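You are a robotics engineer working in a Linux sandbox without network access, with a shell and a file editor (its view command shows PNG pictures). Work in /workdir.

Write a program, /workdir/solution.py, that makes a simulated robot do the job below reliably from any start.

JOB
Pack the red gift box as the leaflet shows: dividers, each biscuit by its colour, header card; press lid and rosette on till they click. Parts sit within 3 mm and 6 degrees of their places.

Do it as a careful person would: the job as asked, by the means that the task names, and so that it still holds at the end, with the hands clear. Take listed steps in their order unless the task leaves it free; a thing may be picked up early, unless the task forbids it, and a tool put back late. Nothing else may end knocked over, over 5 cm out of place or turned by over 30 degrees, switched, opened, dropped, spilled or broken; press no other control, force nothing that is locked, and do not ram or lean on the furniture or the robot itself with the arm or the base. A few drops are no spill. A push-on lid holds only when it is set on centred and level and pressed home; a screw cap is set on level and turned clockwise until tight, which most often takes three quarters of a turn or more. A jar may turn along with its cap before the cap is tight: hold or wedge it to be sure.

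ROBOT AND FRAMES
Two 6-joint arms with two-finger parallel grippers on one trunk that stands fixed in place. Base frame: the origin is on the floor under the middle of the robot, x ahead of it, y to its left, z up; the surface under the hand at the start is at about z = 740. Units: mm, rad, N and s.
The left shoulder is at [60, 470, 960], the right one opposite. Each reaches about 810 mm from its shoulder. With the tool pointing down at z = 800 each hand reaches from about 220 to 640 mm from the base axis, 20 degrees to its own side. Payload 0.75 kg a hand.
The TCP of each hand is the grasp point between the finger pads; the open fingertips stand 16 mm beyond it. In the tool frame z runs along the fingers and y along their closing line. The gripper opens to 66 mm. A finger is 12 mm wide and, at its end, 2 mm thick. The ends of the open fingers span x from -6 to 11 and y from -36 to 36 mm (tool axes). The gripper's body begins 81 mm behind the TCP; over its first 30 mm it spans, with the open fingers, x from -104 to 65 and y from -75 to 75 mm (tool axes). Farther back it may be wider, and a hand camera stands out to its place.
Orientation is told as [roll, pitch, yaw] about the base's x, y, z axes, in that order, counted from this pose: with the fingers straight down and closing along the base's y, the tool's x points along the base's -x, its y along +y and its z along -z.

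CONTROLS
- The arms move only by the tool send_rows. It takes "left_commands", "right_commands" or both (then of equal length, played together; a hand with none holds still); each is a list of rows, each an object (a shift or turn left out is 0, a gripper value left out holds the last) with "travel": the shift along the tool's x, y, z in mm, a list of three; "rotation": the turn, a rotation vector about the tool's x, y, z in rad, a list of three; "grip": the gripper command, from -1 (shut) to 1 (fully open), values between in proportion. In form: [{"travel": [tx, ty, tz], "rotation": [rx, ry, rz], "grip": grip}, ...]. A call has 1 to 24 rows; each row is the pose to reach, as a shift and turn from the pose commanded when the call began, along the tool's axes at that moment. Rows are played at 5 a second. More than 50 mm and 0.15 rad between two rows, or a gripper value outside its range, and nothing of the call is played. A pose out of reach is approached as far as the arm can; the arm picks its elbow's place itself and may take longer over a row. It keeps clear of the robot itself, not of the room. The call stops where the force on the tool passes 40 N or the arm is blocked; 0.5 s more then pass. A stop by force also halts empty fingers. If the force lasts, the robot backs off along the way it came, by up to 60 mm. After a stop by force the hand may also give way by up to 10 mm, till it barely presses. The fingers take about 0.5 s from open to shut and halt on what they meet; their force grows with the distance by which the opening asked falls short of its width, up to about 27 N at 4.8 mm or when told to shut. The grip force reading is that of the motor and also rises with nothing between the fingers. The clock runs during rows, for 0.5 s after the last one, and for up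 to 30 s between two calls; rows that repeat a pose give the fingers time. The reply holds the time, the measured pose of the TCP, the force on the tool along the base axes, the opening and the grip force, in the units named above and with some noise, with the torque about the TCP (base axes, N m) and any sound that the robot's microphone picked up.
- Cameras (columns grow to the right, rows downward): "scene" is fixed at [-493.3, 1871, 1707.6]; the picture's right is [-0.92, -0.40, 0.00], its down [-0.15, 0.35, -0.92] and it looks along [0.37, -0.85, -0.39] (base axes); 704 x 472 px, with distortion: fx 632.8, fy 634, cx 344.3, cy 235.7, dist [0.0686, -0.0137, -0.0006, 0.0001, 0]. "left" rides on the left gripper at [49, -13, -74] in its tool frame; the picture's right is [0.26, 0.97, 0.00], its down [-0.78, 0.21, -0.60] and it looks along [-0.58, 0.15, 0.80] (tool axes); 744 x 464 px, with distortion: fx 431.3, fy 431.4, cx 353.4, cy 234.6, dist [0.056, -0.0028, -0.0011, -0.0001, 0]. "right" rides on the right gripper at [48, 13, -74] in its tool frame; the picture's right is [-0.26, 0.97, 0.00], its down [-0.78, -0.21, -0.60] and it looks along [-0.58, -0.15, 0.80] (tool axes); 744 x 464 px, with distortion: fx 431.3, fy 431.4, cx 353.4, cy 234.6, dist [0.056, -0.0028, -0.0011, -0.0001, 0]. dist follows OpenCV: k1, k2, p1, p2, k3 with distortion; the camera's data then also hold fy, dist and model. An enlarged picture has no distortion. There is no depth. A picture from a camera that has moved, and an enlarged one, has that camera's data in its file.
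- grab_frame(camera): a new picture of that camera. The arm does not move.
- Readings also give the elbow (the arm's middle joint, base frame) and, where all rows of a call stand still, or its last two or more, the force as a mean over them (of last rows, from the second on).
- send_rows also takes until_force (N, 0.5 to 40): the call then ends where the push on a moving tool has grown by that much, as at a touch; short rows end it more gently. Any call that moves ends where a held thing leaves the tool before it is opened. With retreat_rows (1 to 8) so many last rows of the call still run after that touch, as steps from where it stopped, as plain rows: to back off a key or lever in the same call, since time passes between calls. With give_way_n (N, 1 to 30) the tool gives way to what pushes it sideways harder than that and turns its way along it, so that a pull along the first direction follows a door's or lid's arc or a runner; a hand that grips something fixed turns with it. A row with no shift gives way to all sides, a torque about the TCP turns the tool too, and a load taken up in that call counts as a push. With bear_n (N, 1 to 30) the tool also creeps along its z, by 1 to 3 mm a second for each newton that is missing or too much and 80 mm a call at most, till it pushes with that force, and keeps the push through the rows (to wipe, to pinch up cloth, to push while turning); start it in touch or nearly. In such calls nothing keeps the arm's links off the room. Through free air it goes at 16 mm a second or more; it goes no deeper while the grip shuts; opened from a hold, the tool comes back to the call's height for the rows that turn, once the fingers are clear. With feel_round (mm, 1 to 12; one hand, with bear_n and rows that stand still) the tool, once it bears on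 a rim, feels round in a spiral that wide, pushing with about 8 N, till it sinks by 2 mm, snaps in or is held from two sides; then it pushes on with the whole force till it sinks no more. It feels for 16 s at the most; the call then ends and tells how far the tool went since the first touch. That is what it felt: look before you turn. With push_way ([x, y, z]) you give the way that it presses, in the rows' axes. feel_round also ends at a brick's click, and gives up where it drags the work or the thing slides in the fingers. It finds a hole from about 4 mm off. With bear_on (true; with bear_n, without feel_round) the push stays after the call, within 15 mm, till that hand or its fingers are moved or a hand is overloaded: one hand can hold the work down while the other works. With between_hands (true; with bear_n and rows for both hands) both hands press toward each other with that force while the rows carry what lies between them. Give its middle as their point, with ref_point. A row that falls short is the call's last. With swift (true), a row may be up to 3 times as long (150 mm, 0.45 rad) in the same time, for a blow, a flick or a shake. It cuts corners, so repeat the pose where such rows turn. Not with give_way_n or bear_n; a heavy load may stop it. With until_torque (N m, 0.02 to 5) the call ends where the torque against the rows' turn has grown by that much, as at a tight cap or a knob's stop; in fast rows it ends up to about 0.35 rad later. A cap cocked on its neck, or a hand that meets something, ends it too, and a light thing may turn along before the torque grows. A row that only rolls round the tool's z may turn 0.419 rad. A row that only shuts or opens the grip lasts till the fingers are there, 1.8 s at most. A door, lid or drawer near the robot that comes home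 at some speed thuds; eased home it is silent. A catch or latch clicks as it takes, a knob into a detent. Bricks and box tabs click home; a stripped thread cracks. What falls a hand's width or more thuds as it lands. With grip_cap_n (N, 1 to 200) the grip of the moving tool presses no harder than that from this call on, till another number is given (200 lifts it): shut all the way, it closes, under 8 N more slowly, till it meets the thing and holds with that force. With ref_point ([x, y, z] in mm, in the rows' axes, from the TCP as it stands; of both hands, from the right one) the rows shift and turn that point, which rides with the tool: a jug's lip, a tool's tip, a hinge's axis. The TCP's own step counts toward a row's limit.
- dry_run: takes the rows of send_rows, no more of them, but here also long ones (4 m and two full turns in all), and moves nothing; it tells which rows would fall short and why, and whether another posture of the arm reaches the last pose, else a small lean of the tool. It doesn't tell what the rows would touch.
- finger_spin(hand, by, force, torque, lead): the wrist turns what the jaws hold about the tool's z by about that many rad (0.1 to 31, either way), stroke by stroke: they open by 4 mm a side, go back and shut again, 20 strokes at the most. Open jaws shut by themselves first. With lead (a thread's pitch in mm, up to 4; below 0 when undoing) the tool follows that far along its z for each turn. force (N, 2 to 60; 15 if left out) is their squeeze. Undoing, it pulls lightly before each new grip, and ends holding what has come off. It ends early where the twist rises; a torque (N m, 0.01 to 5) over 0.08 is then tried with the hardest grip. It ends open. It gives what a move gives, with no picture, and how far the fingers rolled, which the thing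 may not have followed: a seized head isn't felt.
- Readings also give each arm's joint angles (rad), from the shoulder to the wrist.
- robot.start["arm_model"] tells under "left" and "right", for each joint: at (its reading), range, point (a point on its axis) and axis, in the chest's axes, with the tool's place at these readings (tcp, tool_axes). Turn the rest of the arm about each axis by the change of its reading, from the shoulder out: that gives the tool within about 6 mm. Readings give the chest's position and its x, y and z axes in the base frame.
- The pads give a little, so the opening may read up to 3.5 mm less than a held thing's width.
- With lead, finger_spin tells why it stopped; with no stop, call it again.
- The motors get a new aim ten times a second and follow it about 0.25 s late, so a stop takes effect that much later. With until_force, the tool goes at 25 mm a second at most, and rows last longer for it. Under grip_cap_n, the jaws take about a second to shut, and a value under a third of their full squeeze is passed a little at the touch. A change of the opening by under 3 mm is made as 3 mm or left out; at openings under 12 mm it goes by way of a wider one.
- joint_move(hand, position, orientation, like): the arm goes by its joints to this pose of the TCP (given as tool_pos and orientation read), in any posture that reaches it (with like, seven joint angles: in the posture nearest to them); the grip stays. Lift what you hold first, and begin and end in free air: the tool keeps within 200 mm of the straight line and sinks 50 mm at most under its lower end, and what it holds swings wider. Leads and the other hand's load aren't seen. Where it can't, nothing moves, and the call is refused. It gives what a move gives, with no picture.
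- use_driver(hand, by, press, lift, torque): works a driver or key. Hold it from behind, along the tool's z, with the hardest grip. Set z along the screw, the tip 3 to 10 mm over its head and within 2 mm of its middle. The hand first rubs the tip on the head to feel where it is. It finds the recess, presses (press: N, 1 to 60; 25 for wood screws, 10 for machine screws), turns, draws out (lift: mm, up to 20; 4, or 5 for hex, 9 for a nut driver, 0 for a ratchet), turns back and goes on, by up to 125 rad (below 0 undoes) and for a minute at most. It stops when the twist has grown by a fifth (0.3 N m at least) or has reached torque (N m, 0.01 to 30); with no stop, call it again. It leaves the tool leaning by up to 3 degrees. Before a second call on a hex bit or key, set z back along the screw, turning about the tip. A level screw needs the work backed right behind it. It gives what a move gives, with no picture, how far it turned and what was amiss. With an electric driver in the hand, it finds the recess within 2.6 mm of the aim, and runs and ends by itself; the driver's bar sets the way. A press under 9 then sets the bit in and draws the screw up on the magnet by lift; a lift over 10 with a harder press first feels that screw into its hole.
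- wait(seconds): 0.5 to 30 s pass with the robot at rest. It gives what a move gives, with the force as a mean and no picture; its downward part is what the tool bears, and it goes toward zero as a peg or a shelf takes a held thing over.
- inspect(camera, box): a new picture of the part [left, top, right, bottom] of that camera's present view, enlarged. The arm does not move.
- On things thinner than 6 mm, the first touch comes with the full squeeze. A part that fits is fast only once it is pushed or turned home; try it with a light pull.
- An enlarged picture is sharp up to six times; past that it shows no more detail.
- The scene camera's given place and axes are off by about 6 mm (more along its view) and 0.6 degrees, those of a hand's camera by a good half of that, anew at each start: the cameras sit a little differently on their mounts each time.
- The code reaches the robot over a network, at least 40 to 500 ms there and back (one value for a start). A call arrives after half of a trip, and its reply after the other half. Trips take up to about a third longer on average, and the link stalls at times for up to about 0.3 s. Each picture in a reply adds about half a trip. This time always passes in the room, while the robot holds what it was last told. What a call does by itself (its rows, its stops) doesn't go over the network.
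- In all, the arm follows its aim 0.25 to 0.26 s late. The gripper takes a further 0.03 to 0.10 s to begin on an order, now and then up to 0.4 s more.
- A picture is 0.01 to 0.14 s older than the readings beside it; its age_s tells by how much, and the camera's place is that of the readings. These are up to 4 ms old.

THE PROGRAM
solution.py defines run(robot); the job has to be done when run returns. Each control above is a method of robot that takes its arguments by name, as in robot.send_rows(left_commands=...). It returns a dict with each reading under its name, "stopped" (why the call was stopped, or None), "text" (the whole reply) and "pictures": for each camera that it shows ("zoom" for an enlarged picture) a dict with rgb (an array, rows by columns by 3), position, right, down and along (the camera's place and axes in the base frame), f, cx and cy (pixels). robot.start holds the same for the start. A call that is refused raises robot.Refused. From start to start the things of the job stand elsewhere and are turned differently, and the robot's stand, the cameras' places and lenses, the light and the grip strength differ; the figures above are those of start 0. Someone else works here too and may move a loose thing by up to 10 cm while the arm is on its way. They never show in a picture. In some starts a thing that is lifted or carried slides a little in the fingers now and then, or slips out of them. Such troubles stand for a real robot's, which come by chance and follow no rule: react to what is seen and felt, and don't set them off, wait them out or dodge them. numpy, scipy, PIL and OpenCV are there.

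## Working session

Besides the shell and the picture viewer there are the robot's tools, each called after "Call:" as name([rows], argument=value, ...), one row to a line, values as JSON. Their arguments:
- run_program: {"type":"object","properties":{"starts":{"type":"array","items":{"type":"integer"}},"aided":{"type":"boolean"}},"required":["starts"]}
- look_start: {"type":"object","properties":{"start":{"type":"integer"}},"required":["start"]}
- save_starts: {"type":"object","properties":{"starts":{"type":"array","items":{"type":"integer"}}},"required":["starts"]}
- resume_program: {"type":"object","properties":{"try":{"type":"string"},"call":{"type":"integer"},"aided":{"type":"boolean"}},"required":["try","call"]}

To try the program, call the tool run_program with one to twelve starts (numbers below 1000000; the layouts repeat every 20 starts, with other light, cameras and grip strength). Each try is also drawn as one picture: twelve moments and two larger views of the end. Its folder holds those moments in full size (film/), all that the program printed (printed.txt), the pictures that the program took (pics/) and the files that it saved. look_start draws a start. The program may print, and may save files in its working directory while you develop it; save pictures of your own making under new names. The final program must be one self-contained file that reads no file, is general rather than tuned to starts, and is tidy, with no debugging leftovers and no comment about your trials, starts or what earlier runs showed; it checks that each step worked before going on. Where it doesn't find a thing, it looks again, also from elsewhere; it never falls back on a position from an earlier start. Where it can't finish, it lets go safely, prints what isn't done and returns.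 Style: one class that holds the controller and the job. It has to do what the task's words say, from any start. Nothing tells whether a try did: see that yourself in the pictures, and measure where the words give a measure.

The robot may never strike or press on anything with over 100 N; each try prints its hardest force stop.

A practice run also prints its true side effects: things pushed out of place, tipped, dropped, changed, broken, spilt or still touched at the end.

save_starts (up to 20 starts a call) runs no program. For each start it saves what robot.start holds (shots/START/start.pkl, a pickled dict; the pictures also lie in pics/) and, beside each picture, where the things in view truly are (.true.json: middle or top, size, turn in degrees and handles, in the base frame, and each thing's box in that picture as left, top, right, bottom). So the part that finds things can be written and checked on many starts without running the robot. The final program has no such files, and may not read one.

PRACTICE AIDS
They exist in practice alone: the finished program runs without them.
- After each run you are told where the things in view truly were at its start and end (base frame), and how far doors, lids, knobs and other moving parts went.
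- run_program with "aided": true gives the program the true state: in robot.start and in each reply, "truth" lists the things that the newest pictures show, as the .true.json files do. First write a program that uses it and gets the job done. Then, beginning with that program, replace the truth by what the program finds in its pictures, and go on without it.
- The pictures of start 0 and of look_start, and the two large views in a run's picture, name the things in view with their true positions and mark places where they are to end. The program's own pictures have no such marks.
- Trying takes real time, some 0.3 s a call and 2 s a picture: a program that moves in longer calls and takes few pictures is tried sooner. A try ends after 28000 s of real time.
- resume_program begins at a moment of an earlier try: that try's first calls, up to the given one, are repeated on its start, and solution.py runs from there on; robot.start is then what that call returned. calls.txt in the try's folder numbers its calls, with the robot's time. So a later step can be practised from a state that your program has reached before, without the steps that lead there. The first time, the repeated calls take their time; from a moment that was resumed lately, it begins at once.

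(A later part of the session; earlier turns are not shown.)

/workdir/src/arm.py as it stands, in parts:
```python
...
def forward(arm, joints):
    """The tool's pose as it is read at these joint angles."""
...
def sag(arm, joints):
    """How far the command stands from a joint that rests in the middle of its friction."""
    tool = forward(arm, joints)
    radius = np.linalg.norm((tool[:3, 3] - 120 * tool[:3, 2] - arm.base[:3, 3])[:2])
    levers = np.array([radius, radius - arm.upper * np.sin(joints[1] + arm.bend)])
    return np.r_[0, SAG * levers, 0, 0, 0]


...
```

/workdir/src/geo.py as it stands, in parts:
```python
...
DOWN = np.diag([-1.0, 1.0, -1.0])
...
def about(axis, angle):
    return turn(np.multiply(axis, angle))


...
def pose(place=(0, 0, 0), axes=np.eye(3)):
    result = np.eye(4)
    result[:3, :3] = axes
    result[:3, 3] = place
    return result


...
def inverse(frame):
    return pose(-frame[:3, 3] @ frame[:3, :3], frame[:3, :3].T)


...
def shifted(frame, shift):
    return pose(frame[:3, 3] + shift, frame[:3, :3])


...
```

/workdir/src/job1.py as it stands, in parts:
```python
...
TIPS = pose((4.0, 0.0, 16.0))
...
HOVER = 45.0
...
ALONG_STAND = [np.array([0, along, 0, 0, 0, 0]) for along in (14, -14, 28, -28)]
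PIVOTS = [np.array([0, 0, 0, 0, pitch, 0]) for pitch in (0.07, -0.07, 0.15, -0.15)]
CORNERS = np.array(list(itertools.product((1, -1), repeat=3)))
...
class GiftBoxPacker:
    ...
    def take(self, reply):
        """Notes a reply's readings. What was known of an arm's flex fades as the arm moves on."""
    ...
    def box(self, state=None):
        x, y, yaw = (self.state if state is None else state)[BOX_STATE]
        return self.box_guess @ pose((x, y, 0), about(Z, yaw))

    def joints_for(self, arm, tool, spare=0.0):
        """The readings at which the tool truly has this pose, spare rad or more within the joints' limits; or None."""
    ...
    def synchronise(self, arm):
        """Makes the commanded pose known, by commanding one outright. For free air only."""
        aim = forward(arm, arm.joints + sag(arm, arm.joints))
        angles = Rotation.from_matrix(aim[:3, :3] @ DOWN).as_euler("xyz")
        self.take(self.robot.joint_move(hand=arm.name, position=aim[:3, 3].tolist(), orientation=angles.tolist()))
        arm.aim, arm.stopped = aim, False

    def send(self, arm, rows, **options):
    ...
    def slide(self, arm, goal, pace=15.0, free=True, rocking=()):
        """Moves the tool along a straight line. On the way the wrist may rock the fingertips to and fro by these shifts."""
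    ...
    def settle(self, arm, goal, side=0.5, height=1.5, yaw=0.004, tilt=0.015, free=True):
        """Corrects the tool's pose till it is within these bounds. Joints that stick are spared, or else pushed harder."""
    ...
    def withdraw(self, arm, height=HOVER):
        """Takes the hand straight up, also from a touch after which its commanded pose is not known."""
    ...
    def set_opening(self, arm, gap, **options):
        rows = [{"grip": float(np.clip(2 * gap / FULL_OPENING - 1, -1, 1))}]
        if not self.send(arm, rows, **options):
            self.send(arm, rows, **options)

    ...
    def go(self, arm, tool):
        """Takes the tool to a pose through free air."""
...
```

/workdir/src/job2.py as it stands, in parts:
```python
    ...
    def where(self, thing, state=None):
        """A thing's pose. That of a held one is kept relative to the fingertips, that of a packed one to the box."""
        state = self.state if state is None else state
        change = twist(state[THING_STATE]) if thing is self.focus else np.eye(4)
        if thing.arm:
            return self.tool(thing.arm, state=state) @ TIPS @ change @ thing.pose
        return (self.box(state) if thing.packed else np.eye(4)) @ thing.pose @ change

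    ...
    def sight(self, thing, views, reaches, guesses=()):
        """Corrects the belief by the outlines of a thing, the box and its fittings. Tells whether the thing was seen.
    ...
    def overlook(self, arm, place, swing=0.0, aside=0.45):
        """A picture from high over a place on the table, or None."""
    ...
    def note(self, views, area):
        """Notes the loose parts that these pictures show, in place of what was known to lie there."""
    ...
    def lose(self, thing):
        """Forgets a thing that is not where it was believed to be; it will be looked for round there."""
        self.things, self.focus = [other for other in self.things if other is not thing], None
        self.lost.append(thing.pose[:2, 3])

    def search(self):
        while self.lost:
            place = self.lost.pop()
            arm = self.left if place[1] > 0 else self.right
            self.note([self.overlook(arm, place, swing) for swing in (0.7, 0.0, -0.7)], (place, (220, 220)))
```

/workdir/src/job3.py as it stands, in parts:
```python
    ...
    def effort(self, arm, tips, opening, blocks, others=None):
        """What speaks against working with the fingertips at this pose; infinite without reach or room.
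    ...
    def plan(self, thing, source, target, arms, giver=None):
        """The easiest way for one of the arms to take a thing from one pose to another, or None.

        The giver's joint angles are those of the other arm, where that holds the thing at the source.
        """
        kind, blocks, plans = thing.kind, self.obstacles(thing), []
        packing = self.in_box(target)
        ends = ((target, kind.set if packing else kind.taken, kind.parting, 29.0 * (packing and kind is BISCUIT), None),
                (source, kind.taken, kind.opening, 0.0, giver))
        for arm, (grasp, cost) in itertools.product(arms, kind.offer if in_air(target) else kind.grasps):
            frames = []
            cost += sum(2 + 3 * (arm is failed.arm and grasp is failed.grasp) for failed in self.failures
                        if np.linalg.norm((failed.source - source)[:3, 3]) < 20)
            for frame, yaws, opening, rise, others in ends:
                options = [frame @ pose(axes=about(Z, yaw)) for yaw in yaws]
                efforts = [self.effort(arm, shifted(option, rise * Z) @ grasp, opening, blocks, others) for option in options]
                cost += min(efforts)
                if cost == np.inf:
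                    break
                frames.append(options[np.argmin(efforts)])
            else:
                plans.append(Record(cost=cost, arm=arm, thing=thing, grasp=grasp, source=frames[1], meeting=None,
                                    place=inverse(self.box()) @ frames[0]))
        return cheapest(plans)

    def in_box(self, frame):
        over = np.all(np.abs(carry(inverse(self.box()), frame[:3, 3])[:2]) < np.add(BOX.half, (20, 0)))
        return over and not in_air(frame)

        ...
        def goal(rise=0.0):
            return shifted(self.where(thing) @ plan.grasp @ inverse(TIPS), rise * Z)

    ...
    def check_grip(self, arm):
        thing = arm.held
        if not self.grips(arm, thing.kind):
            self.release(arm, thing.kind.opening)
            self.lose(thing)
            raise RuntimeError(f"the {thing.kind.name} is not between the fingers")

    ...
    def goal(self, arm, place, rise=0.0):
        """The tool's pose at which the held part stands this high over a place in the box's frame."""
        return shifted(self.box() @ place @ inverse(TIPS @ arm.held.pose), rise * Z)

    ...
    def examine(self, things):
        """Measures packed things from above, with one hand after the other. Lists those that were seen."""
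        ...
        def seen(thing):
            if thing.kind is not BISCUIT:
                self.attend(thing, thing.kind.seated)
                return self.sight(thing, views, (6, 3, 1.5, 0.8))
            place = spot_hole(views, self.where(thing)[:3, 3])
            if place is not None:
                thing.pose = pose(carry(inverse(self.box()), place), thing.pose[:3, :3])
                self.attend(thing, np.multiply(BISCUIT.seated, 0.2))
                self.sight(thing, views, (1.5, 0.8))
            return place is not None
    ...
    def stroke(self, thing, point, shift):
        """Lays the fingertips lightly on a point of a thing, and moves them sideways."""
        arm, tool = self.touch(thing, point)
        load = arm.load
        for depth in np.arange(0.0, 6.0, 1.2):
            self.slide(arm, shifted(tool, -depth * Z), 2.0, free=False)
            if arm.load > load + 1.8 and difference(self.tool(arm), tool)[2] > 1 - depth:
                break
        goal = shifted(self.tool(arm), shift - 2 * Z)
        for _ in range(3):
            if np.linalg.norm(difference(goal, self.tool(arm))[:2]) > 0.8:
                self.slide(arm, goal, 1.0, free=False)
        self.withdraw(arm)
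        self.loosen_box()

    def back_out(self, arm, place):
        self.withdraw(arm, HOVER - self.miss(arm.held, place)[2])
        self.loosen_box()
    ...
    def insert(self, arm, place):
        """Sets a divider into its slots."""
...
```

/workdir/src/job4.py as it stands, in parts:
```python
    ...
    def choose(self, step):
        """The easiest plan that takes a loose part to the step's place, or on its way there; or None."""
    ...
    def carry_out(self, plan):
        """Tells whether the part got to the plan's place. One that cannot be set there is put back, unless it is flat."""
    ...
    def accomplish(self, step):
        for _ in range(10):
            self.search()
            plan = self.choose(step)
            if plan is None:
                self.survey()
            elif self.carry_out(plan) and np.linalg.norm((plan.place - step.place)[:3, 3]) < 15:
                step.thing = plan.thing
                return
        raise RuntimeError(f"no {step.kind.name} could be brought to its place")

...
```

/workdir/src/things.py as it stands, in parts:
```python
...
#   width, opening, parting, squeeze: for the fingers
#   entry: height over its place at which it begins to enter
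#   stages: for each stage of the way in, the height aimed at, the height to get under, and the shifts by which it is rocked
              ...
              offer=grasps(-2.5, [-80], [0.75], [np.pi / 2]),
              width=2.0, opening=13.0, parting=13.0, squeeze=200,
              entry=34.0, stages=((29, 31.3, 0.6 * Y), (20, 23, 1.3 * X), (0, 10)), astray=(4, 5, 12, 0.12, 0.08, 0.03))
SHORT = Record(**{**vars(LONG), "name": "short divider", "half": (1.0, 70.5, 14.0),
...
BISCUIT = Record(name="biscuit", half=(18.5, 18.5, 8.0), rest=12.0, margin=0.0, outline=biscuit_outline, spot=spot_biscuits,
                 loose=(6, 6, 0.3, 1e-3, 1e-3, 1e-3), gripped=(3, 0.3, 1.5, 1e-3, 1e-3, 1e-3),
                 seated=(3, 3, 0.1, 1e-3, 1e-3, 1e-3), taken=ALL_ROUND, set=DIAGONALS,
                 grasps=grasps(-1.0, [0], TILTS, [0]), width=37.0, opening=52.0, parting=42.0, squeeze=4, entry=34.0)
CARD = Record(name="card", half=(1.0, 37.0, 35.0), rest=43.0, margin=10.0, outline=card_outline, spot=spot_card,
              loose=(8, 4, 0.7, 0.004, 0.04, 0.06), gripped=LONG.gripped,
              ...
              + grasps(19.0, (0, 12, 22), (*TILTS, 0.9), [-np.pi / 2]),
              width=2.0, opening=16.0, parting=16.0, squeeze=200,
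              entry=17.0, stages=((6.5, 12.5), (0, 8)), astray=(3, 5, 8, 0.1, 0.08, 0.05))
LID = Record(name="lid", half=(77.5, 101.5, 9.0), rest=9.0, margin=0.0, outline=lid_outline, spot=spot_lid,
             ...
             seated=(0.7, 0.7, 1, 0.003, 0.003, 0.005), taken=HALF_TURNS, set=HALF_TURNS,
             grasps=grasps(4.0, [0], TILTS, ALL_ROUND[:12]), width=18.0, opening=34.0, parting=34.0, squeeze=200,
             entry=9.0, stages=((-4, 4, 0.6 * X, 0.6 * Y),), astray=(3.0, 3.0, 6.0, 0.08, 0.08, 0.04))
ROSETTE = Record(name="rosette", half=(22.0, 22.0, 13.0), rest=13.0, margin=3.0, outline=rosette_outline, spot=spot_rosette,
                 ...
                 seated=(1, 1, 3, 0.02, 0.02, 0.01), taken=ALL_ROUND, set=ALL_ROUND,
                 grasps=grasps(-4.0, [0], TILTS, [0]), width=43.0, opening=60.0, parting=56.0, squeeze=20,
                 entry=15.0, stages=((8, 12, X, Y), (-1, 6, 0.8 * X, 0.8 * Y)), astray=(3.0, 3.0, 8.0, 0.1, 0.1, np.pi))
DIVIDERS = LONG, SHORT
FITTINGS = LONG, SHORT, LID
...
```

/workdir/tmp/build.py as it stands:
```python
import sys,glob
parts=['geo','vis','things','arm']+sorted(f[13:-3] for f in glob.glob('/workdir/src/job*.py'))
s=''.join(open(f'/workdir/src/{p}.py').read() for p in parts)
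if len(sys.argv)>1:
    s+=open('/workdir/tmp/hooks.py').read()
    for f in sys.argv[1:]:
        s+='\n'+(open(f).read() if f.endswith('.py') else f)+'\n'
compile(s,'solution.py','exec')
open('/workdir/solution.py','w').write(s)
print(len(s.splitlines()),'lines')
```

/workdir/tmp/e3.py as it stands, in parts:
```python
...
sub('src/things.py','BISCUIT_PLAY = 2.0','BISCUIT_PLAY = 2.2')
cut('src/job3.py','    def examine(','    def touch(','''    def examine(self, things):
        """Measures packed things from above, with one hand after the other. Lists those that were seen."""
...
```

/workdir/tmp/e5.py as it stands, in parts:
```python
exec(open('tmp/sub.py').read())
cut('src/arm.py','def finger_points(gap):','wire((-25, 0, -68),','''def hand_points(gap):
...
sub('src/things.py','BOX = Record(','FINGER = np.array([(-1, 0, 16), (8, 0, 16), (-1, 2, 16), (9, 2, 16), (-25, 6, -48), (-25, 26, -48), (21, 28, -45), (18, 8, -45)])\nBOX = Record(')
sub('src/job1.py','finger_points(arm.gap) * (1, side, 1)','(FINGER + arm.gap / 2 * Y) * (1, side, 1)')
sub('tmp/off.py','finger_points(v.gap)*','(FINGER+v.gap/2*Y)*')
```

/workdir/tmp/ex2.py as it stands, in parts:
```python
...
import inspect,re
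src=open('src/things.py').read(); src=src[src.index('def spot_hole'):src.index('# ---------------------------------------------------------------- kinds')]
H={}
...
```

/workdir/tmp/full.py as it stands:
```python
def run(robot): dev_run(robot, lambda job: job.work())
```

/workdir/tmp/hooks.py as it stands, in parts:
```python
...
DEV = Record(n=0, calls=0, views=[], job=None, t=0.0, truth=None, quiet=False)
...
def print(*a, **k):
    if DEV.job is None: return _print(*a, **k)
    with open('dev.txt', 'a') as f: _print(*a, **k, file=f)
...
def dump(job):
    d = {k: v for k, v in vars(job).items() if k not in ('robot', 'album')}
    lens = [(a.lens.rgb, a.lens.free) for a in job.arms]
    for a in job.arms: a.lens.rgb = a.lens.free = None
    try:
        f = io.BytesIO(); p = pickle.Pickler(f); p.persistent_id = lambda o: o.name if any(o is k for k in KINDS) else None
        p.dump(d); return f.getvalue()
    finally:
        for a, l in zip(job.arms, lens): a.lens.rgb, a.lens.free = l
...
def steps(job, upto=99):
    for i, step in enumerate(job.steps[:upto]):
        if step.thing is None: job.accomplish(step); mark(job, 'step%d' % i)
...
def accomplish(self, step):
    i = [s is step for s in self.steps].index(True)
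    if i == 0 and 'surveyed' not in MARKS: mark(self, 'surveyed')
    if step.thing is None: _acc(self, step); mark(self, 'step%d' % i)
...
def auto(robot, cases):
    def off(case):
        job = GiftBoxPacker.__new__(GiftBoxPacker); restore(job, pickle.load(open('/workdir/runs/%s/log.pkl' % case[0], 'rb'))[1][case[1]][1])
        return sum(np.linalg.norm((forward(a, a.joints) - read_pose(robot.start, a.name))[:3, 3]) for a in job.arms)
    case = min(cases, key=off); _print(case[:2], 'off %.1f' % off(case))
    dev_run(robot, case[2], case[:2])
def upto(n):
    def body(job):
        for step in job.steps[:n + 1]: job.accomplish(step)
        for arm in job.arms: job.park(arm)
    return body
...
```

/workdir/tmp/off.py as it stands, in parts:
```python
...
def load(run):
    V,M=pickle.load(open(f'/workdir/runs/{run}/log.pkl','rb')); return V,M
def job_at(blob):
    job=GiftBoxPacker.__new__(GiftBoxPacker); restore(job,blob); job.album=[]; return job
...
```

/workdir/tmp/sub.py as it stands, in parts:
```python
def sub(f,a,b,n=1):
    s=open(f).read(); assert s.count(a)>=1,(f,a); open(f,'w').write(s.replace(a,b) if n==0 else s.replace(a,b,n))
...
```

```bash
cd /workdir; grep -n -B9 -A8 "left the tool" runs/031_start26/dev.txt runs/037_start46/dev.txt runs/049_start56/dev.txt | cut -d- -f3- | cut -c1-190 | grep -v "^long (" | head -90
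```

```text
   settle 2 True [-0.5 0.5 0.1 | 0.0 -0.0 -0.2]
   slide True [0.1 -0.3 -1.3 | 0.1 0.0 0.1] [ 1. -0. -0.] gap 35.6 call 506
   slide True [-0.1 1.3 -1.0 | 0.2 -0.0 0.1] [-2.  4. -1.] gap 51.8 call 508
PICK biscuit brown right cost 2.3 at [348.02  50.17] offset 0.0 tilt 0.30 call 508 view 151
   sight True v151 41/45 rest 9/17 s3 93% in box [-191.4 104.1 11.9 | -0.0 -0.0 75.2] 
   slide True [-0.1 -0.5 0.1 | -0.0 -0.0 0.3] [-3. -4. -0.] gap 52.1 call 514
   settle 0 True [-0.1 -0.5 0.1 | -0.0 -0.0 0.3]
   slide True [0.6 -0.3 -0.6 | -0.2 -0.1 0.0] [-3. -5. -1.] gap 52.1 call 515
   settle 1 True [-0.3 0.3 -0.4 | -0.1 0.2 -0.0]

   slide False [-0.8 -2.4 -17.9 | -0.6 0.1 0.3] [-4. -6. -0.] gap 18.5 call 518
Trouble: the biscuit is not between the fingers
   slide True [-0.3 -0.5 -5.7 | -0.3 0.2 0.1] [ 2.  2. -3.] gap 52.5 call 522
box [537.23 -59.15] leaflet [118.86 114.6 ] 0
PICK biscuit brown right cost 4.5 at [347.04  47.35] offset 0.0 tilt 0.15 call 529 view 155
   sight True v155 54/60 rest 12/16 s3 87% in box [-192.0 106.1 11.8 | -0.0 0.0 60.2] 
   slide True [0.5 -0.4 0.3 | -0.1 -0.0 0.1] [-4. -7. -0.] gap 52.1 call 534

box [538.06 -57.38] leaflet [118.82 112.47] -0
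PICK lid None right cost 1.9 at [ 635.74 -331.45]  to [ 0.   0.  37.5] offset 0.0 tilt 0.45 call 65 view 29
   sight True v29 116/117 rest 0/0 s14 100% in box [95.5 -275.4 7.9 | 0.0 -0.2 -21.8] 
   slide True [-0.8 -0.3 -0.8 | 0.1 0.1 -0.0] [ 6.  2. -1.] gap 34.0 call 69
   settle 0 True [-0.8 -0.3 -0.8 | 0.1 0.1 -0.0]
   slide True [-0.7 0.5 0.4 | -0.0 0.1 -0.1] [-7. -1. -0.] gap 34.0 call 70
   settle 4 True [0.0 -0.1 0.3 | 0.2 -0.0 -0.1]
   slide True [-2.2 -1.0 -4.9 | -0.2 0.6 -0.1] [ 6.  1. -3.] gap 16.6 call 76

Trouble: the right arm met something on its way
Trouble: the lid is not between the fingers
box [538.8 -56.5] leaflet [118.23 111.42] -0
lid(613 -339 -25) roset(393 -448 0) long (490 -302 0) long (459 -302 0) short(428 -302 0) short(397 -302 0) short(364 -302 0) card(370 -56 0) pink(383 132 0) green(392 198 0) brown(469 254 0
PICK lid None right cost 1.8 at [ 613.06 -338.87]  to [ 0.   0.  37.5] offset 0.0 tilt 0.45 call 87 view 33
   sight True v33 110/113 rest 0/0 s5 98% in box [70.4 -282.6 8.4 | -0.0 -0.1 -25.9] 
   slide True [-2.0 -1.5 0.3 | -0.1 0.3 -0.3] [ 3.  0. -2.] gap 34.0 call 91
   settle 1 True [-0.3 -0.8 1.2 | -0.0 -0.3 -0.3]

   slide True [2.5 2.6 11.4 | 0.8 -0.6 -0.4] [-8. -6.  8.] gap 41.8 call 300
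   sight True v101 66/86 rest 174/366 s4 70% in box [2.0 2.9 65.2 | 0.3 -0.7 44.6] in hand [-0.6 1.8 -9.0 | 5.2 20.9 0.5]
   SINKS -1 False height 12.5
   slide True [-0.9 1.0 -1.2 | -0.0 0.2 0.2] [ 6.  5. -2.] gap 41.8 call 303
   sight True v103 73/89 rest 196/408 s11 82% in box [5.7 4.1 87.5 | 1.9 -3.6 44.5] in hand [-1.7 0.2 -6.2 | 5.2 17.6 0.7]
   slide True [1.5 1.4 3.8 | 0.3 -0.3 0.2] [1. 2. 0.] gap 41.8 call 306
   settle 7 True [1.7 0.9 3.9 | -0.1 -0.4 0.3]
   sight True v105 66/87 rest 196/410 s5 77% in box [1.2 1.2 75.1 | -0.6 -0.9 45.0] in hand [-1.4 0.6 -6.2 | 5.8 17.1 0.7]
   settle 7 False [2.5 2.1 3.2 | 0.4 -0.6 -0.1]

   slide False [0.5 0.8 0.3 | -0.2 -0.8 0.2] [-3. -0.  2.] gap 17.6 call 323
   SINKS -1 False height -0.3
  dev_run:2045
  trial:2101
  line_up:1599
  measure_held:1591
  check_grip:1564
 RuntimeError('the rosette is not between the fingers')

   LEFT brown True [-0.3 1.0 -0.0 | 0.0 0.0 0.0] TRUE [0.2 0.3 0.0] 0.4
== mark step15 call 631 t 1488 view 184 cpu 134
PICK biscuit pink left cost 3.2 at [373.7  173.62]  to [-146.62  103.25    8.  ] offset 0.0 tilt 0.00 call 637 view 186
   sight True v186 72/71 rest 36/42 s4 103% in box [-69.7 218.9 12.1 | 0.0 0.0 -44.8] 
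   slide True [-1.2 0.1 0.3 | 0.1 0.0 0.1] [-7.  7. -2.] gap 51.5 call 641
   settle 1 True [-0.9 -0.1 0.5 | 0.0 -0.0 0.1]
   slide True [-0.8 0.2 0.3 | 0.1 0.1 -0.0] [-4.  4.  0.] gap 51.5 call 643
   settle 4 True [-0.4 0.1 0.6 | 0.1 -0.1 -0.1]
   slide True [-0.4 -0.4 0.6 | 0.0 -0.1 0.1] [ 4. -4. -2.] gap 35.4 call 649

Trouble: the left arm met something on its way
Trouble: the biscuit is not between the fingers
box [444.45 -48.12] leaflet [134.91  27.05] 1
PICK biscuit pink right cost 2.3 at [296.55  56.22]  to [ 48. -72.  12.] offset 0.0 tilt 0.15 call 661 view 190
   sight True v190 47/52 rest 90/118 s4 89% in box [-148.4 103.4 11.7 | -0.0 0.0 30.2] 
   slide True [-0.6 -0.6 -2.8 | -0.1 0.1 -0.0] [-2. -4. -1.] gap 52.0 call 666
   settle 5 True [0.8 -0.7 -1.9 | 0.3 -0.3 0.1]
```

```bash
cd /workdir; cat > tmp/e.py <<'E'
exec(open('tmp/sub.py').read())
sub('src/job2.py','''        self.things, self.focus = [other for other in self.things if other is not thing], None
        self.lost.append(thing.pose[:2, 3])

    def search(self):
        while self.lost:
            place = self.lost.pop()
            arm = self.left if place[1] > 0 else self.right
            self.note([self.overlook(arm, place, swing) for swing in (0.7, 0.0, -0.7)], (place, (220, 220)))
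''','''        self.lost.append((thing, self.where(thing)[:2, 3]))
        self.things, self.focus = [other for other in self.things if other is not thing], None

    def landed(self, thing, place):
        """Tells whether a part that was lost there has fallen into a place of its own. Only a biscuit may stay so."""
        for step in self.steps:
            if step.thing is None and step.kind is thing.kind and step.colour == thing.colour \\
                    and np.linalg.norm((self.box() @ step.place)[:2, 3] - place) < 40:
                thing.pose, thing.packed, thing.lodged = step.place, True, False
                if self.examine([thing]):
                    self.things.append(thing)
                    step.thing = thing if thing.kind is BISCUIT else None
                    return True
        return False

    def search(self):
        while self.lost:
            thing, place = self.lost.pop()
            if not self.landed(thing, place):
                arm = self.left if place[1] > 0 else self.right
                self.note([self.overlook(arm, place, swing) for swing in (0.7, 0.0, -0.7)], (place, (220, 220)))
''')
sub('src/job4.py','''            self.search()
            plan = self.choose(step)
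''','''            self.search()
            if step.thing is not None:
                return
            plan = self.choose(step)
''')
sub('src/job3.py','''                return self.sight(thing, views, (6, 3, 1.5, 0.8))
''','''                return self.sight(thing, views, (6, 3, 1.5, 0.8), RAISED)
''')
sub('src/job1.py','''PIVOTS = ''','''RAISED = [np.array([0, 0, rise, 0, 0, 0]) for rise in (6, 12, 18, 24)]
PIVOTS = ''')
sub('src/job1.py','''        aim = forward(arm, arm.joints + sag(arm, arm.joints))
        angles = Rotation.from_matrix(aim[:3, :3] @ DOWN).as_euler("xyz")
        self.take(self.robot.joint_move(hand=arm.name, position=aim[:3, 3].tolist(), orientation=angles.tolist()))
        arm.aim, arm.stopped = aim, False
''','''        for _ in range(3):
            arm.aim = forward(arm, arm.joints + sag(arm, arm.joints))
            angles = Rotation.from_matrix(arm.aim[:3, :3] @ DOWN).as_euler("xyz")
            reply = self.take(self.robot.joint_move(hand=arm.name, position=arm.aim[:3, 3].tolist(), orientation=angles.tolist()))
            arm.stopped = bool(reply["stopped"])
            if not arm.stopped:
                return
''')
E
python tmp/e.py; cat tmp/sub.py; grep -n "def fit" -A62 src/vis.py
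```

```text
def sub(f,a,b,n=1):
    s=open(f).read(); assert s.count(a)>=1,(f,a); open(f,'w').write(s.replace(a,b) if n==0 else s.replace(a,b,n))
def cut(f,a,b,new):
    s=open(f).read(); i=s.index(a); j=s.index(b,i+1) if b else len(s); open(f,'w').write(s[:i]+new+s[j:])
257:def fit(layout, mean, doubt, reaches, start=None):
258-    """Finds the unknowns that lay outlines on pictures.
259-
260-    layout(unknowns) lists (view, outline, the outline's pose in that camera's frame). The unknowns are
261-    expected about the mean with the covariance doubt; reaches are the search widths in mm, round by round.
262-    For each outline the result counts the points expected and hit: all of them, and those that face x, y and z.
263-    """
264-    root, count = np.linalg.cholesky(doubt), len(mean)
265-    state = np.zeros(count) if start is None else np.linalg.solve(root, start - mean)
266-    information, items = np.eye(count), layout(mean + root @ state)
267-    for index, reach in enumerate(reaches):
268-        if index == 0 or reach > 4:
269-            nearby = [layout(mean + root @ (state + step)) for step in 1e-3 * np.eye(count)]
270-            motions = [np.column_stack([small_twist(near[i][2] @ inverse(placed)) / 1e-3 for near in nearby])
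271-                       for i, (_, _, placed) in enumerate(items)]
272-        matches = [find_edges(view, outline(inverse(placed)[:3, 3]), placed, reach) for view, outline, placed in items]
273-        for share in (0.6, 0.3, 0.15):
274-            information, pull = np.eye(count), state.copy()
275-            for (view, _, placed), match, motion in zip(items, matches, motions):
276-                error, slope = misses(view, match, placed)
277-                scale = np.maximum(max(share * match.width, 0.6), 2 * match.rough)
278-                crowd = 1 + np.bincount(match.group)[match.group] / 4.0
279-                weight = 1 / (1 + (error / scale) ** 2) ** 2 / (crowd * np.maximum(0.25, 0.3 * scale) ** 2)
280-                slope = slope @ motion
281-                information += slope.T @ (slope * weight[:, None])
282-                pull += slope.T @ (weight * error)
283-            state = state - np.linalg.solve(information, pull)
284-            items = layout(mean + root @ state)
285-    errors = [misses(view, match, placed)[0] for (view, _, placed), match in zip(items, matches)]
286-    hits = np.array([(np.abs(error) < max(1.2, 0.4 * match.width) + match.rough) @ match.facing
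287-                     for error, match in zip(errors, matches)])
288-    return Record(values=mean + root @ state, doubt=root @ np.linalg.solve(information, root.T), items=items,
289-                  matches=matches, errors=errors, hits=hits, expected=np.array([m.expected for m in matches]),
290-                  strain=float(state @ state))
```

```bash
cd /workdir; cat > tmp/e.py <<'E'
exec(open('tmp/sub.py').read())
sub('src/job3.py','''kind.parting, 29.0 * (packing and kind is BISCUIT), None),
                (source, kind.taken, kind.opening, 0.0, giver))''','''kind.parting, kind.poised if packing else pose(), None),
                (source, kind.taken, kind.opening, pose(), giver))''')
sub('src/job3.py','for frame, yaws, opening, rise, others in ends:','for frame, yaws, opening, poised, others in ends:')
sub('src/job3.py','self.effort(arm, shifted(option, rise * Z) @ grasp, opening','self.effort(arm, option @ poised @ grasp, opening')
sub('src/things.py','''#   entry: height''','''#   poised: its pose in the frame of its place for which the hand needs reach and room
#   entry: height''')
sub('src/things.py','''opening=13.0, parting=13.0, squeeze=200,
''','''opening=13.0, parting=13.0, squeeze=200, poised=pose(),
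''')
sub('src/things.py','''parting=42.0, squeeze=4, entry=34.0)''','''parting=42.0, squeeze=4,
                 poised=pose(29 * Z), entry=34.0)''')
sub('src/things.py','''opening=16.0, parting=16.0, squeeze=200,
''','''opening=16.0, parting=16.0, squeeze=200, poised=pose(),
''')
sub('src/things.py','''opening=34.0, parting=34.0, squeeze=200,
             entry''','''opening=34.0, parting=34.0, squeeze=200,
             poised=pose(), entry''')
sub('src/things.py','''parting=56.0, squeeze=20,
                 entry=15.0, stages''','''parting=56.0, squeeze=20,
                 poised=pose(axes=about(Y, 0.2)),
                 entry=15.0, stages''')
E
python tmp/e.py; grep -n -A6 "def hand_axes" src/geo.py; python tmp/build.py tmp/full.py; cat > tmp/t.py <<'E'
import sys; sys.path.insert(0,'/workdir/tmp')
from off import *
for run in ['049_start55','049_start59','049_start58','049_start53','049_start50','043_start42','043_start38','043_start47','043_start66']:
    V,M=load(run); job=job_at(M['step17'][1]); job.failures=[]
    st=job.steps[-1]; job.stopovers=lambda k: []
    p=job.choose(st)
    if p is None: print(run,None); continue
    print(run,p.arm.name,'%.1f'%p.cost,'tilt %.2f'%np.arccos(-p.grasp[2,2]), job.joints_for(p.arm,job.box()@p.place@p.grasp@inverse(TIPS)))
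E
python tmp/t.py; grep -n "mark step" runs/049_start44/dev.txt | head -9; sed -n 380,392p runs/049_start44/calls.txt | cut -c1-150
```

```text
81:def hand_axes(yaw, tilt=0.0):
82-    """The fingers point down, then swing forward by the tilt, away from the hand's camera."""
83-    return about(Z, yaw) @ about(Y, -tilt) @ DOWN
2200 lines
049_start55 right 3.5 tilt 0.00 None
049_start59 right 3.1 tilt 0.00 None
049_start58 right 4.8 tilt 0.75 [ 0.76  0.88  1.22  0.08  0.29 -0.08]
049_start53 right 4.0 tilt 0.60 [ 0.96  0.83  1.25 -0.2   0.47  0.28]
049_start50 right 1.1 tilt 0.15 [ 0.67  0.6   1.58  0.04  0.81 -0.05]
043_start42 left 1.9 tilt 0.30 [-0.84  0.75  1.33  0.03  0.77 -0.09]
043_start38 right 4.6 tilt 0.60 [ 0.76  0.91  1.09  0.03  0.54 -0.03]
043_start47 right 3.9 tilt 0.60 [ 0.85  0.83  1.26 -0.13  0.49  0.09]
043_start66 right 3.7 tilt 0.00 None
43:== mark step0 call 102 t 207 view 42 cpu 21
70:== mark step1 call 138 t 275 view 55 cpu 25
97:== mark step2 call 175 t 345 view 68 cpu 30
124:== mark step3 call 215 t 415 view 81 cpu 34
151:== mark step4 call 250 t 477 view 94 cpu 38
168:== mark step5 call 274 t 525 view 101 cpu 42
188:== mark step6 call 313 t 596 view 108 cpu 46
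205:== mark step7 call 348 t 662 view 115 cpu 49
261:== mark step8 call 448 t 920 view 136 cpu 107
380 768.3 s inspect
381 768.7 s inspect
382 771.0 s send_rows
383 772.6 s send_rows
384 772.8 s inspect
385 773.2 s inspect
386 776.2 s send_rows
387 777.8 s send_rows
388 779.4 s send_rows
389 781.3 s send_rows
390 782.3 s joint_move
391 783.4 s send_rows
392 786.7 s send_rows
```

```bash
cd /workdir; cat > tmp/e.py <<'E'
exec(open('tmp/sub.py').read())
sub('src/job3.py','kind.poised if packing else pose(), None),','kind.poised if packing else [pose()], None),')
sub('src/job3.py','kind.opening, pose(), giver))','kind.opening, [pose()], giver))')
sub('src/job3.py','''                efforts = [self.effort(arm, option @ poised @ grasp, opening, blocks, others) for option in options]
''','''                efforts = [max(self.effort(arm, option @ each @ grasp, opening, blocks, others) for each in poised)
                           for option in options]
''')
sub('src/things.py','poised=pose(),','poised=[pose()],',0)
sub('src/things.py','poised=pose(29 * Z),','poised=[pose(29 * Z)],')
sub('src/things.py','poised=pose(axes=about(Y, 0.2)),','poised=[pose(), pose(axes=about(Y, 0.15))],')
sub('src/things.py','its pose in the frame of its place for which the hand needs reach and room','its poses in the frame of its place for which the hand needs reach and room')
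E
python tmp/e.py; python tmp/t.py
```

```text
049_start55 right 3.4 tilt 0.45 [0.8  0.86 1.13 0.03 0.71 0.11]
049_start59 right 3.5 tilt 0.45 [ 0.83  0.85  1.15 -0.01  0.65  0.08]
049_start58 right 4.5 tilt 0.60 [ 0.76  0.94  1.03  0.04  0.57 -0.05]
049_start53 right 3.9 tilt 0.45 [ 0.95  0.91  1.05 -0.09  0.75  0.17]
049_start50 right 1.0 tilt 0.15 [ 0.67  0.6   1.58  0.04  0.81 -0.05]
043_start42 left 1.8 tilt 0.30 [-0.84  0.75  1.33  0.03  0.77 -0.09]
043_start38 right 4.2 tilt 0.60 [ 0.76  0.91  1.09  0.03  0.54 -0.03]
043_start47 right 3.7 tilt 0.45 [ 0.84  0.9   1.05 -0.09  0.77  0.05]
043_start66 right 3.5 tilt 0.45 [ 0.69  0.88  1.1   0.07  0.71 -0.12]
```

```bash
cd /workdir; cat > tmp/exp.py <<'E'
def run(robot): auto(robot, [('049_start44', 'step7', upto(9))])
E
python tmp/build.py tmp/exp.py
```

```text
2201 lines
```

Call:
resume_program(try="049_start44", call=348, aided=true)

```text
start 44: the program ran to its end; ended at 870 s after 89 calls; force stops 0; side effects: none; picture: runs/050_start44/film.png
truly, at the start (base frame, mm): long divider middle [364.0, -300.0, 762.0], turned -90.0 degrees; long divider middle [396.0, -300.0, 762.0], turned -90.0 degrees; short divider middle [268.0, -300.0, 762.0], turned -90.0 degrees; short divider middle [300.0, -300.0, 762.0], turned -90.0 degrees; short divider middle [332.0, -300.0, 762.0], turned -90.0 degrees; iced biscuit middle [353.0, 272.0, 752.0], turned -130.0 degrees; iced biscuit middle [306.0, 132.0, 752.0], turned -35.0 degrees; iced biscuit middle [295.0, 197.0, 752.0], turned -18.0 degrees; iced biscuit middle [277.0, 332.0, 752.0], turned 43.0 degrees; iced biscuit middle [364.0, 208.0, 752.0], turned 35.0 degrees; iced biscuit middle [344.0, 337.0, 752.0], turned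 172.0 degrees; iced biscuit middle [287.0, 263.0, 752.0], turned -37.0 degrees; iced biscuit middle [427.0, 215.0, 752.0], turned -84.0 degrees; iced biscuit middle [420.0, 280.0, 752.0], turned 136.0 degrees; iced biscuit middle [369.0, 138.0, 752.0], turned -105.0 degrees; iced biscuit middle [436.0, 147.0, 752.0], turned -112.0 degrees
truly, at the end (base frame, mm): long divider middle [464.0, -57.0, 758.0], turned -90.0 degrees; long divider middle [416.0, -57.0, 758.0], turned -90.0 degrees; short divider middle [440.0, -105.0, 758.0], turned 180.0 degrees; short divider middle [441.0, -56.0, 758.0], turned -180.0 degrees; short divider middle [440.0, -9.0, 758.0], turned -180.0 degrees; iced biscuit middle [393.0, 15.0, 752.0], turned -145.0 degrees; iced biscuit middle [306.0, 132.0, 752.0], turned -35.0 degrees; iced biscuit middle [295.0, 197.0, 752.0], turned -18.0 degrees; iced biscuit middle [393.0, -33.0, 752.0], turned 34.0 degrees; iced biscuit middle [344.0, 337.0, 752.0], turned 172.0 degrees; iced biscuit middle [287.0, 263.0, 752.0], turned -37.0 degrees; iced biscuit middle [427.0, 215.0, 752.0], turned -84.0 degrees; iced biscuit middle [392.0, -80.0, 752.0], turned 121.0 degrees; iced biscuit middle [369.0, 138.0, 752.0], turned -105.0 degrees; iced biscuit middle [436.0, 147.0, 752.0], turned -112.0 degrees; iced biscuit middle [441.0, 15.0, 752.0], turned -97.0 degrees
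('049_start44', 'step7') off 0.5
```

```bash
cd /workdir; grep -v -E "slide True|settle" runs/050_start44/dev.txt | cut -c1-200
```

```text
== mark surveyed call 348 t 0 view 0 cpu 1
PICK biscuit white left cost 3.1 at [276.74 328.77]  to [-169.55  101.82    8.  ] offset 0.0 tilt 0.00 call 353 view 2
   sight True v2 58/53 rest 0/0 s3 96% in box [-161.5 386.7 11.8 | -0.0 0.0 -30.2] 
PICK biscuit white right cost 2.2 at [271.58  43.94]  to [-48. -72.  12.] offset 0.0 tilt 0.00 call 372 view 3
   sight True v3 46/53 rest 39/44 s10 83% in box [-168.8 101.8 7.8 | -0.0 0.0 44.9] 
   sight True v4 87/93 rest 272/303 s8 95% in box [-46.5 -71.0 54.4 | -0.0 -0.1 44.7] in hand [-1.0 0.1 -1.1 | -0.0 -0.0 -0.0]
   sight True v6 65/91 rest 244/264 s6 66% in box [-47.4 -71.8 45.0 | -0.1 -0.0 44.7] in hand [-1.6 0.3 -0.4 | -0.0 -0.0 -0.0]
   sight True v8 26/57 rest 395/404 s2 48% in box [-48.0 -69.2 12.0 | 0.0 0.0 45.0] 
   LEFT white True [-0.0 2.8 -0.0 | 0.0 0.0 0.0] TRUE [-1.4 -1.1 0.0] 1.8
== mark step8 call 404 t 800 view 10 cpu 32
PICK biscuit pink left cost 1.9 at [413.24 343.77]  to [ 0. 72. 12.] offset 0.0 tilt 0.15 call 404 view 10
   sight True v10 61/55 rest 0/0 s1 107% in box [-28.3 401.2 12.1 | 0.0 -0.0 -15.1] 
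   sight True v11 67/97 rest 244/274 s7 64% in box [2.1 73.1 59.0 | -0.3 0.0 -44.8] in hand [-0.7 -0.3 -0.9 | -0.0 -0.0 0.0]
   sight True v13 55/86 rest 245/263 s4 60% in box [-0.6 72.4 48.1 | 0.2 0.4 -45.0] in hand [-0.6 -0.2 -1.4 | -0.0 -0.0 0.0]
   sight True v15 65/58 rest 330/339 s4 104% in box [0.3 71.3 11.9 | -0.0 -0.0 -45.0] 
   LEFT pink True [0.3 -0.7 -0.1 | -0.0 -0.0 -0.0] TRUE [-47.0 -0.1 0.0] 47.0
== mark step9 call 435 t 859 view 17 cpu 36
calls 437 views 17 cpu 36
```

```bash
cd /workdir; cat >> tmp/hooks.py <<'E'
def slips(job, cases):
    """cases: {step index: (dx, dy, rise)}: the part is let fall from there on its first delivery into the box"""
    deliver = job.deliver
    def dropping(plan):
        i = next(i for i, s in enumerate(job.steps) if s.thing is None)
        if i in cases and plan.meeting is None and job.in_box(job.box() @ plan.place):
            dx, dy, rise = cases.pop(i); arm = plan.arm
            job.go(arm, job.goal(arm, pose((dx, dy, 0)) @ plan.place, max(rise, HOVER)))
            if rise < HOVER: job.slide(arm, job.goal(arm, pose((dx, dy, 0)) @ plan.place, rise)); job.settle(arm, job.goal(arm, pose((dx, dy, 0)) @ plan.place, rise))
            job.set_opening(arm, plan.thing.kind.opening); job.set_opening(arm, plan.thing.kind.opening); arm.gap = 0.0
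            print('SLIP', i, dx, dy, rise)
            job.grips, real = (lambda *a: False), job.grips
            try: job.withdraw(arm, 20.0); job.check_grip(arm)
            finally: del job.grips
        deliver(plan)
    job.deliver = dropping
E
cat > tmp/exp.py <<'E'
def body(job):
    slips(job, {7: (1, 1, 45), 8: (-43, -8, 60)})
    for step in job.steps[:8]: job.accomplish(step)
    step = job.steps[8]; job.carry_out(job.choose(step)); job.search()
    print([t for t in DEV.truth if 'biscuit' in t['name'] and t['centre'][2] > 753])
    slips(job, {8: (-40, -26, 60)}); job.carry_out(job.choose(step)); job.search()
    print([t for t in DEV.truth if 'biscuit' in t['name'] and t['centre'][2] > 753])
    slips(job, {8: (-30, -75, 60)}); job.carry_out(job.choose(step)); job.search()
    print([t for t in DEV.truth if 'biscuit' in t['name'] and t['centre'][2] > 753])
    job.examine([job.steps[6].thing])
def run(robot): auto(robot, [('049_start44', 'step7', body)])
E
python tmp/build.py tmp/exp.py
```

```text
2227 lines
```

Call:
resume_program(try="049_start44", call=348, aided=true)

```text
start 44: the program crashed; ended at 663 s after 0 calls; force stops 0; side effects: none; picture: runs/051_start44/film.png
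truly, at the start (base frame, mm): long divider middle [364.0, -300.0, 762.0], turned -90.0 degrees; long divider middle [396.0, -300.0, 762.0], turned -90.0 degrees; short divider middle [268.0, -300.0, 762.0], turned -90.0 degrees; short divider middle [300.0, -300.0, 762.0], turned -90.0 degrees; short divider middle [332.0, -300.0, 762.0], turned -90.0 degrees; iced biscuit middle [353.0, 272.0, 752.0], turned -130.0 degrees; iced biscuit middle [306.0, 132.0, 752.0], turned -35.0 degrees; iced biscuit middle [295.0, 197.0, 752.0], turned -18.0 degrees; iced biscuit middle [277.0, 332.0, 752.0], turned 43.0 degrees; iced biscuit middle [364.0, 208.0, 752.0], turned 35.0 degrees; iced biscuit middle [344.0, 337.0, 752.0], turned 172.0 degrees; iced biscuit middle [287.0, 263.0, 752.0], turned -37.0 degrees; iced biscuit middle [427.0, 215.0, 752.0], turned -84.0 degrees; iced biscuit middle [420.0, 280.0, 752.0], turned 136.0 degrees; iced biscuit middle [369.0, 138.0, 752.0], turned -105.0 degrees; iced biscuit middle [436.0, 147.0, 752.0], turned -112.0 degrees
truly, at the end (base frame, mm): long divider middle [464.0, -57.0, 758.0], turned -90.0 degrees; long divider middle [416.0, -57.0, 758.0], turned -90.0 degrees; short divider middle [440.0, -105.0, 758.0], turned 180.0 degrees; short divider middle [441.0, -56.0, 758.0], turned -180.0 degrees; short divider middle [440.0, -9.0, 758.0], turned -180.0 degrees; iced biscuit middle [393.0, 15.0, 752.0], turned -145.0 degrees; iced biscuit middle [306.0, 132.0, 752.0], turned -35.0 degrees; iced biscuit middle [295.0, 197.0, 752.0], turned -18.0 degrees; iced biscuit middle [277.0, 332.0, 752.0], turned 43.0 degrees; iced biscuit middle [393.0, -33.0, 752.0], turned 34.0 degrees; iced biscuit middle [344.0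, 337.0, 752.0], turned 172.0 degrees; iced biscuit middle [287.0, 263.0, 752.0], turned -37.0 degrees; iced biscuit middle [427.0, 215.0, 752.0], turned -84.0 degrees; iced biscuit middle [392.0, -80.0, 752.0], turned 121.0 degrees; iced biscuit middle [369.0, 138.0, 752.0], turned -105.0 degrees; iced biscuit middle [436.0, 147.0, 752.0], turned -112.0 degrees
('049_start44', 'step7') off 0.3
EXC AttributeError("Can't get local object 'slips.<locals>.dropping'")
Traceback (most recent call last):
  File "solution.py", line 2226, in run
    def run(robot): auto(robot, [('049_start44', 'step7', body)])
                    ~~~~^^^^^^^^^^^^^^^^^^^^^^^^^^^^^^^^^^^^^^^^^
  File "solution.py", line 2190, in auto
    dev_run(robot, case[2], case[:2])
    ~~~~~~~^^^^^^^^^^^^^^^^^^^^^^^^^^
  File "solution.py", line 2155, in dev_run
    MARKS['end'] = (DEV.calls, dump(job))
                               ~~~~^^^^^
  File "solution.py", line 2113, in dump
    p.dump(d); return f.getvalue()
    ~~~~~~^^^
AttributeError: Can't get local object 'slips.<locals>.dropping'
```

```bash
cd /workdir; grep -v -E "slide True|settle|^long" runs/051_start44/dev.txt | cut -c1-500
```

```text
  dev_run:2153
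  body:2218
  accomplish:2178
  mark:2147
  dump:2113
 AttributeError("Can't get local object 'slips.<locals>.dropping'")
```

```bash
cd /workdir; python - <<'E'
exec(open('tmp/sub.py').read())
sub('tmp/hooks.py',"if k not in ('robot', 'album')}","if k not in ('robot', 'album') and not callable(v)}")
E
python tmp/build.py tmp/exp.py
```

```text
2227 lines
```

Call:
resume_program(try="049_start44", call=348, aided=true)

```text
start 44: the program ran to its end; ended at 857 s after 80 calls; force stops 0; side effects: none; picture: runs/052_start44/film.png
truly, at the start (base frame, mm): long divider middle [364.0, -300.0, 762.0], turned -90.0 degrees; long divider middle [396.0, -300.0, 762.0], turned -90.0 degrees; short divider middle [268.0, -300.0, 762.0], turned -90.0 degrees; short divider middle [300.0, -300.0, 762.0], turned -90.0 degrees; short divider middle [332.0, -300.0, 762.0], turned -90.0 degrees; iced biscuit middle [353.0, 272.0, 752.0], turned -130.0 degrees; iced biscuit middle [306.0, 132.0, 752.0], turned -35.0 degrees; iced biscuit middle [295.0, 197.0, 752.0], turned -18.0 degrees; iced biscuit middle [277.0, 332.0, 752.0], turned 43.0 degrees; iced biscuit middle [364.0, 208.0, 752.0], turned 35.0 degrees; iced biscuit middle [344.0, 337.0, 752.0], turned 172.0 degrees; iced biscuit middle [287.0, 263.0, 752.0], turned -37.0 degrees; iced biscuit middle [427.0, 215.0, 752.0], turned -84.0 degrees; iced biscuit middle [420.0, 280.0, 752.0], turned 136.0 degrees; iced biscuit middle [369.0, 138.0, 752.0], turned -105.0 degrees; iced biscuit middle [436.0, 147.0, 752.0], turned -112.0 degrees
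truly, at the end (base frame, mm): long divider middle [464.0, -57.0, 758.0], turned -90.0 degrees; long divider middle [416.0, -57.0, 758.0], turned -90.0 degrees; short divider middle [440.0, -105.0, 758.0], turned 180.0 degrees; short divider middle [441.0, -56.0, 758.0], turned -180.0 degrees; short divider middle [440.0, -9.0, 758.0], turned -180.0 degrees; iced biscuit middle [393.0, 15.0, 752.0], turned -145.0 degrees; iced biscuit middle [306.0, 132.0, 752.0], turned -35.0 degrees; iced biscuit middle [295.0, 197.0, 752.0], turned -18.0 degrees; iced biscuit middle [363.0, -204.0, 748.0], turned 91.0 degrees; iced biscuit middle [393.0, -33.0, 752.0], turned 34.0 degrees; iced biscuit middle [344.0, 337.0, 752.0], turned 172.0 degrees; iced biscuit middle [287.0, 263.0, 752.0], turned -37.0 degrees; iced biscuit middle [427.0, 215.0, 752.0], turned -84.0 degrees; iced biscuit middle [392.0, -80.0, 752.0], turned 121.0 degrees; iced biscuit middle [369.0, 138.0, 752.0], turned -105.0 degrees; iced biscuit middle [436.0, 147.0, 752.0], turned -112.0 degrees
('049_start44', 'step7') off 0.3
```

```bash
cd /workdir; grep -v -E "slide True|settle|^long" runs/052_start44/dev.txt | cut -c1-500
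```

```text
== mark surveyed call 348 t 0 view 0 cpu 1
PICK biscuit white left cost 3.1 at [276.74 328.77]  to [-169.7   101.78    8.  ] offset 0.0 tilt 0.00 call 353 view 2
   sight True v2 61/54 rest 0/0 s3 100% in box [-162.0 386.6 11.8 | -0.0 0.0 -30.2] 
[]
PICK biscuit white right cost 2.2 at [271.61  43.96]  to [-48. -72.  12.] offset 0.0 tilt 0.00 call 371 view 3
   sight True v3 41/51 rest 42/48 s8 74% in box [-170.5 100.7 7.9 | -0.0 0.0 44.9] 
SLIP 8 -40 -26 60
Trouble: the biscuit is not between the fingers
box [441.61 -57.09] leaflet [138.03  96.72] 0
[]
PICK biscuit white right cost 1.4 at [ 297.3  -150.19]  to [-48. -72.  12.] offset 0.0 tilt 0.00 call 400 view 7
   sight True v7 58/56 rest 34/97 s23 102% in box [-145.1 -92.8 11.7 | -0.0 0.0 74.8] 
SLIP 8 -30 -75 60
Trouble: the biscuit is not between the fingers
box [441.74 -56.98] leaflet [137.99  96.49] 0
[]
   fit sight_box<examine v11 100/100 rest 0/0 s2 101%
   fit sight_box<examine v12 102/102 rest 0/0 s2 101%
   sight True v11 95/109 rest 527/564 s7 87% in box [-47.9 23.2 12.0 | -0.0 0.0 -45.0] 
   EXAM pink True [0.1 -0.8 -0.0 | -0.0 0.0 -45.0] TRUE [0.9 -0.1 0.0] 0.9
calls 428 views 13 cpu 34
```

```bash
cd /workdir; cat > tmp/exp.py <<'E'
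def body(job):
    slips(job, {8: (1, 1, 45), 9: (-44, -5, 60)})
    for step in job.steps[:9]: job.accomplish(step)
    step = job.steps[9]; job.carry_out(job.choose(step)); job.search()
    print([t for t in DEV.truth if 'biscuit' in t['name'] and t['centre'][2] != 752])
    slips(job, {9: (-42, -70, 60)}); job.carry_out(job.choose(step)); job.search()
    print([t for t in DEV.truth if 'biscuit' in t['name'] and t['centre'][2] != 752])
    slips(job, {9: (-36, -128, 60)}); job.carry_out(job.choose(step)); job.search()
    print([t for t in DEV.truth if 'biscuit' in t['name'] and t['centre'][2] != 752])
    job.examine([job.steps[6].thing])
def run(robot): auto(robot, [('049_start44', 'step7', body)])
E
python tmp/build.py tmp/exp.py
```

```text
2227 lines
```

Call:
resume_program(try="049_start44", call=348, aided=true)

```text
start 44: the program ran to its end; ended at 885 s after 88 calls; force stops 0; side effects: none; picture: runs/053_start44/film.png
truly, at the start (base frame, mm): long divider middle [364.0, -300.0, 762.0], turned -90.0 degrees; long divider middle [396.0, -300.0, 762.0], turned -90.0 degrees; short divider middle [268.0, -300.0, 762.0], turned -90.0 degrees; short divider middle [300.0, -300.0, 762.0], turned -90.0 degrees; short divider middle [332.0, -300.0, 762.0], turned -90.0 degrees; iced biscuit middle [353.0, 272.0, 752.0], turned -130.0 degrees; iced biscuit middle [306.0, 132.0, 752.0], turned -35.0 degrees; iced biscuit middle [295.0, 197.0, 752.0], turned -18.0 degrees; iced biscuit middle [277.0, 332.0, 752.0], turned 43.0 degrees; iced biscuit middle [364.0, 208.0, 752.0], turned 35.0 degrees; iced biscuit middle [344.0, 337.0, 752.0], turned 172.0 degrees; iced biscuit middle [287.0, 263.0, 752.0], turned -37.0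 degrees; iced biscuit middle [427.0, 215.0, 752.0], turned -84.0 degrees; iced biscuit middle [420.0, 280.0, 752.0], turned 136.0 degrees; iced biscuit middle [369.0, 138.0, 752.0], turned -105.0 degrees; iced biscuit middle [436.0, 147.0, 752.0], turned -112.0 degrees
truly, at the end (base frame, mm): long divider middle [464.0, -57.0, 758.0], turned -90.0 degrees; long divider middle [416.0, -57.0, 758.0], turned -90.0 degrees; short divider middle [440.0, -105.0, 758.0], turned 180.0 degrees; short divider middle [441.0, -57.0, 758.0], turned -180.0 degrees; short divider middle [440.0, -9.0, 758.0], turned -180.0 degrees; iced biscuit middle [393.0, 15.0, 752.0], turned -145.0 degrees; iced biscuit middle [397.0, -47.0, 775.0], turned -17.0 degrees; iced biscuit middle [295.0, 197.0, 752.0], turned -18.0 degrees; iced biscuit middle [394.0, -128.0, 752.0], turned 29.0 degrees; iced biscuit middle [393.0, -33.0, 752.0], turned 34.0 degrees; iced biscuit middle [344.0, 337.0, 752.0], turned 172.0 degrees; iced biscuit middle [287.0, 263.0, 752.0], turned -37.0 degrees; iced biscuit middle [427.0, 215.0, 752.0], turned -84.0 degrees; iced biscuit middle [392.0, -80.0, 752.0], turned 121.0 degrees; iced biscuit middle [369.0, 138.0, 752.0], turned -105.0 degrees; iced biscuit middle [436.0, 147.0, 752.0], turned -112.0 degrees
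('049_start44', 'step7') off 0.3
EXC AttributeError("'NoneType' object has no attribute 'thing'")
```

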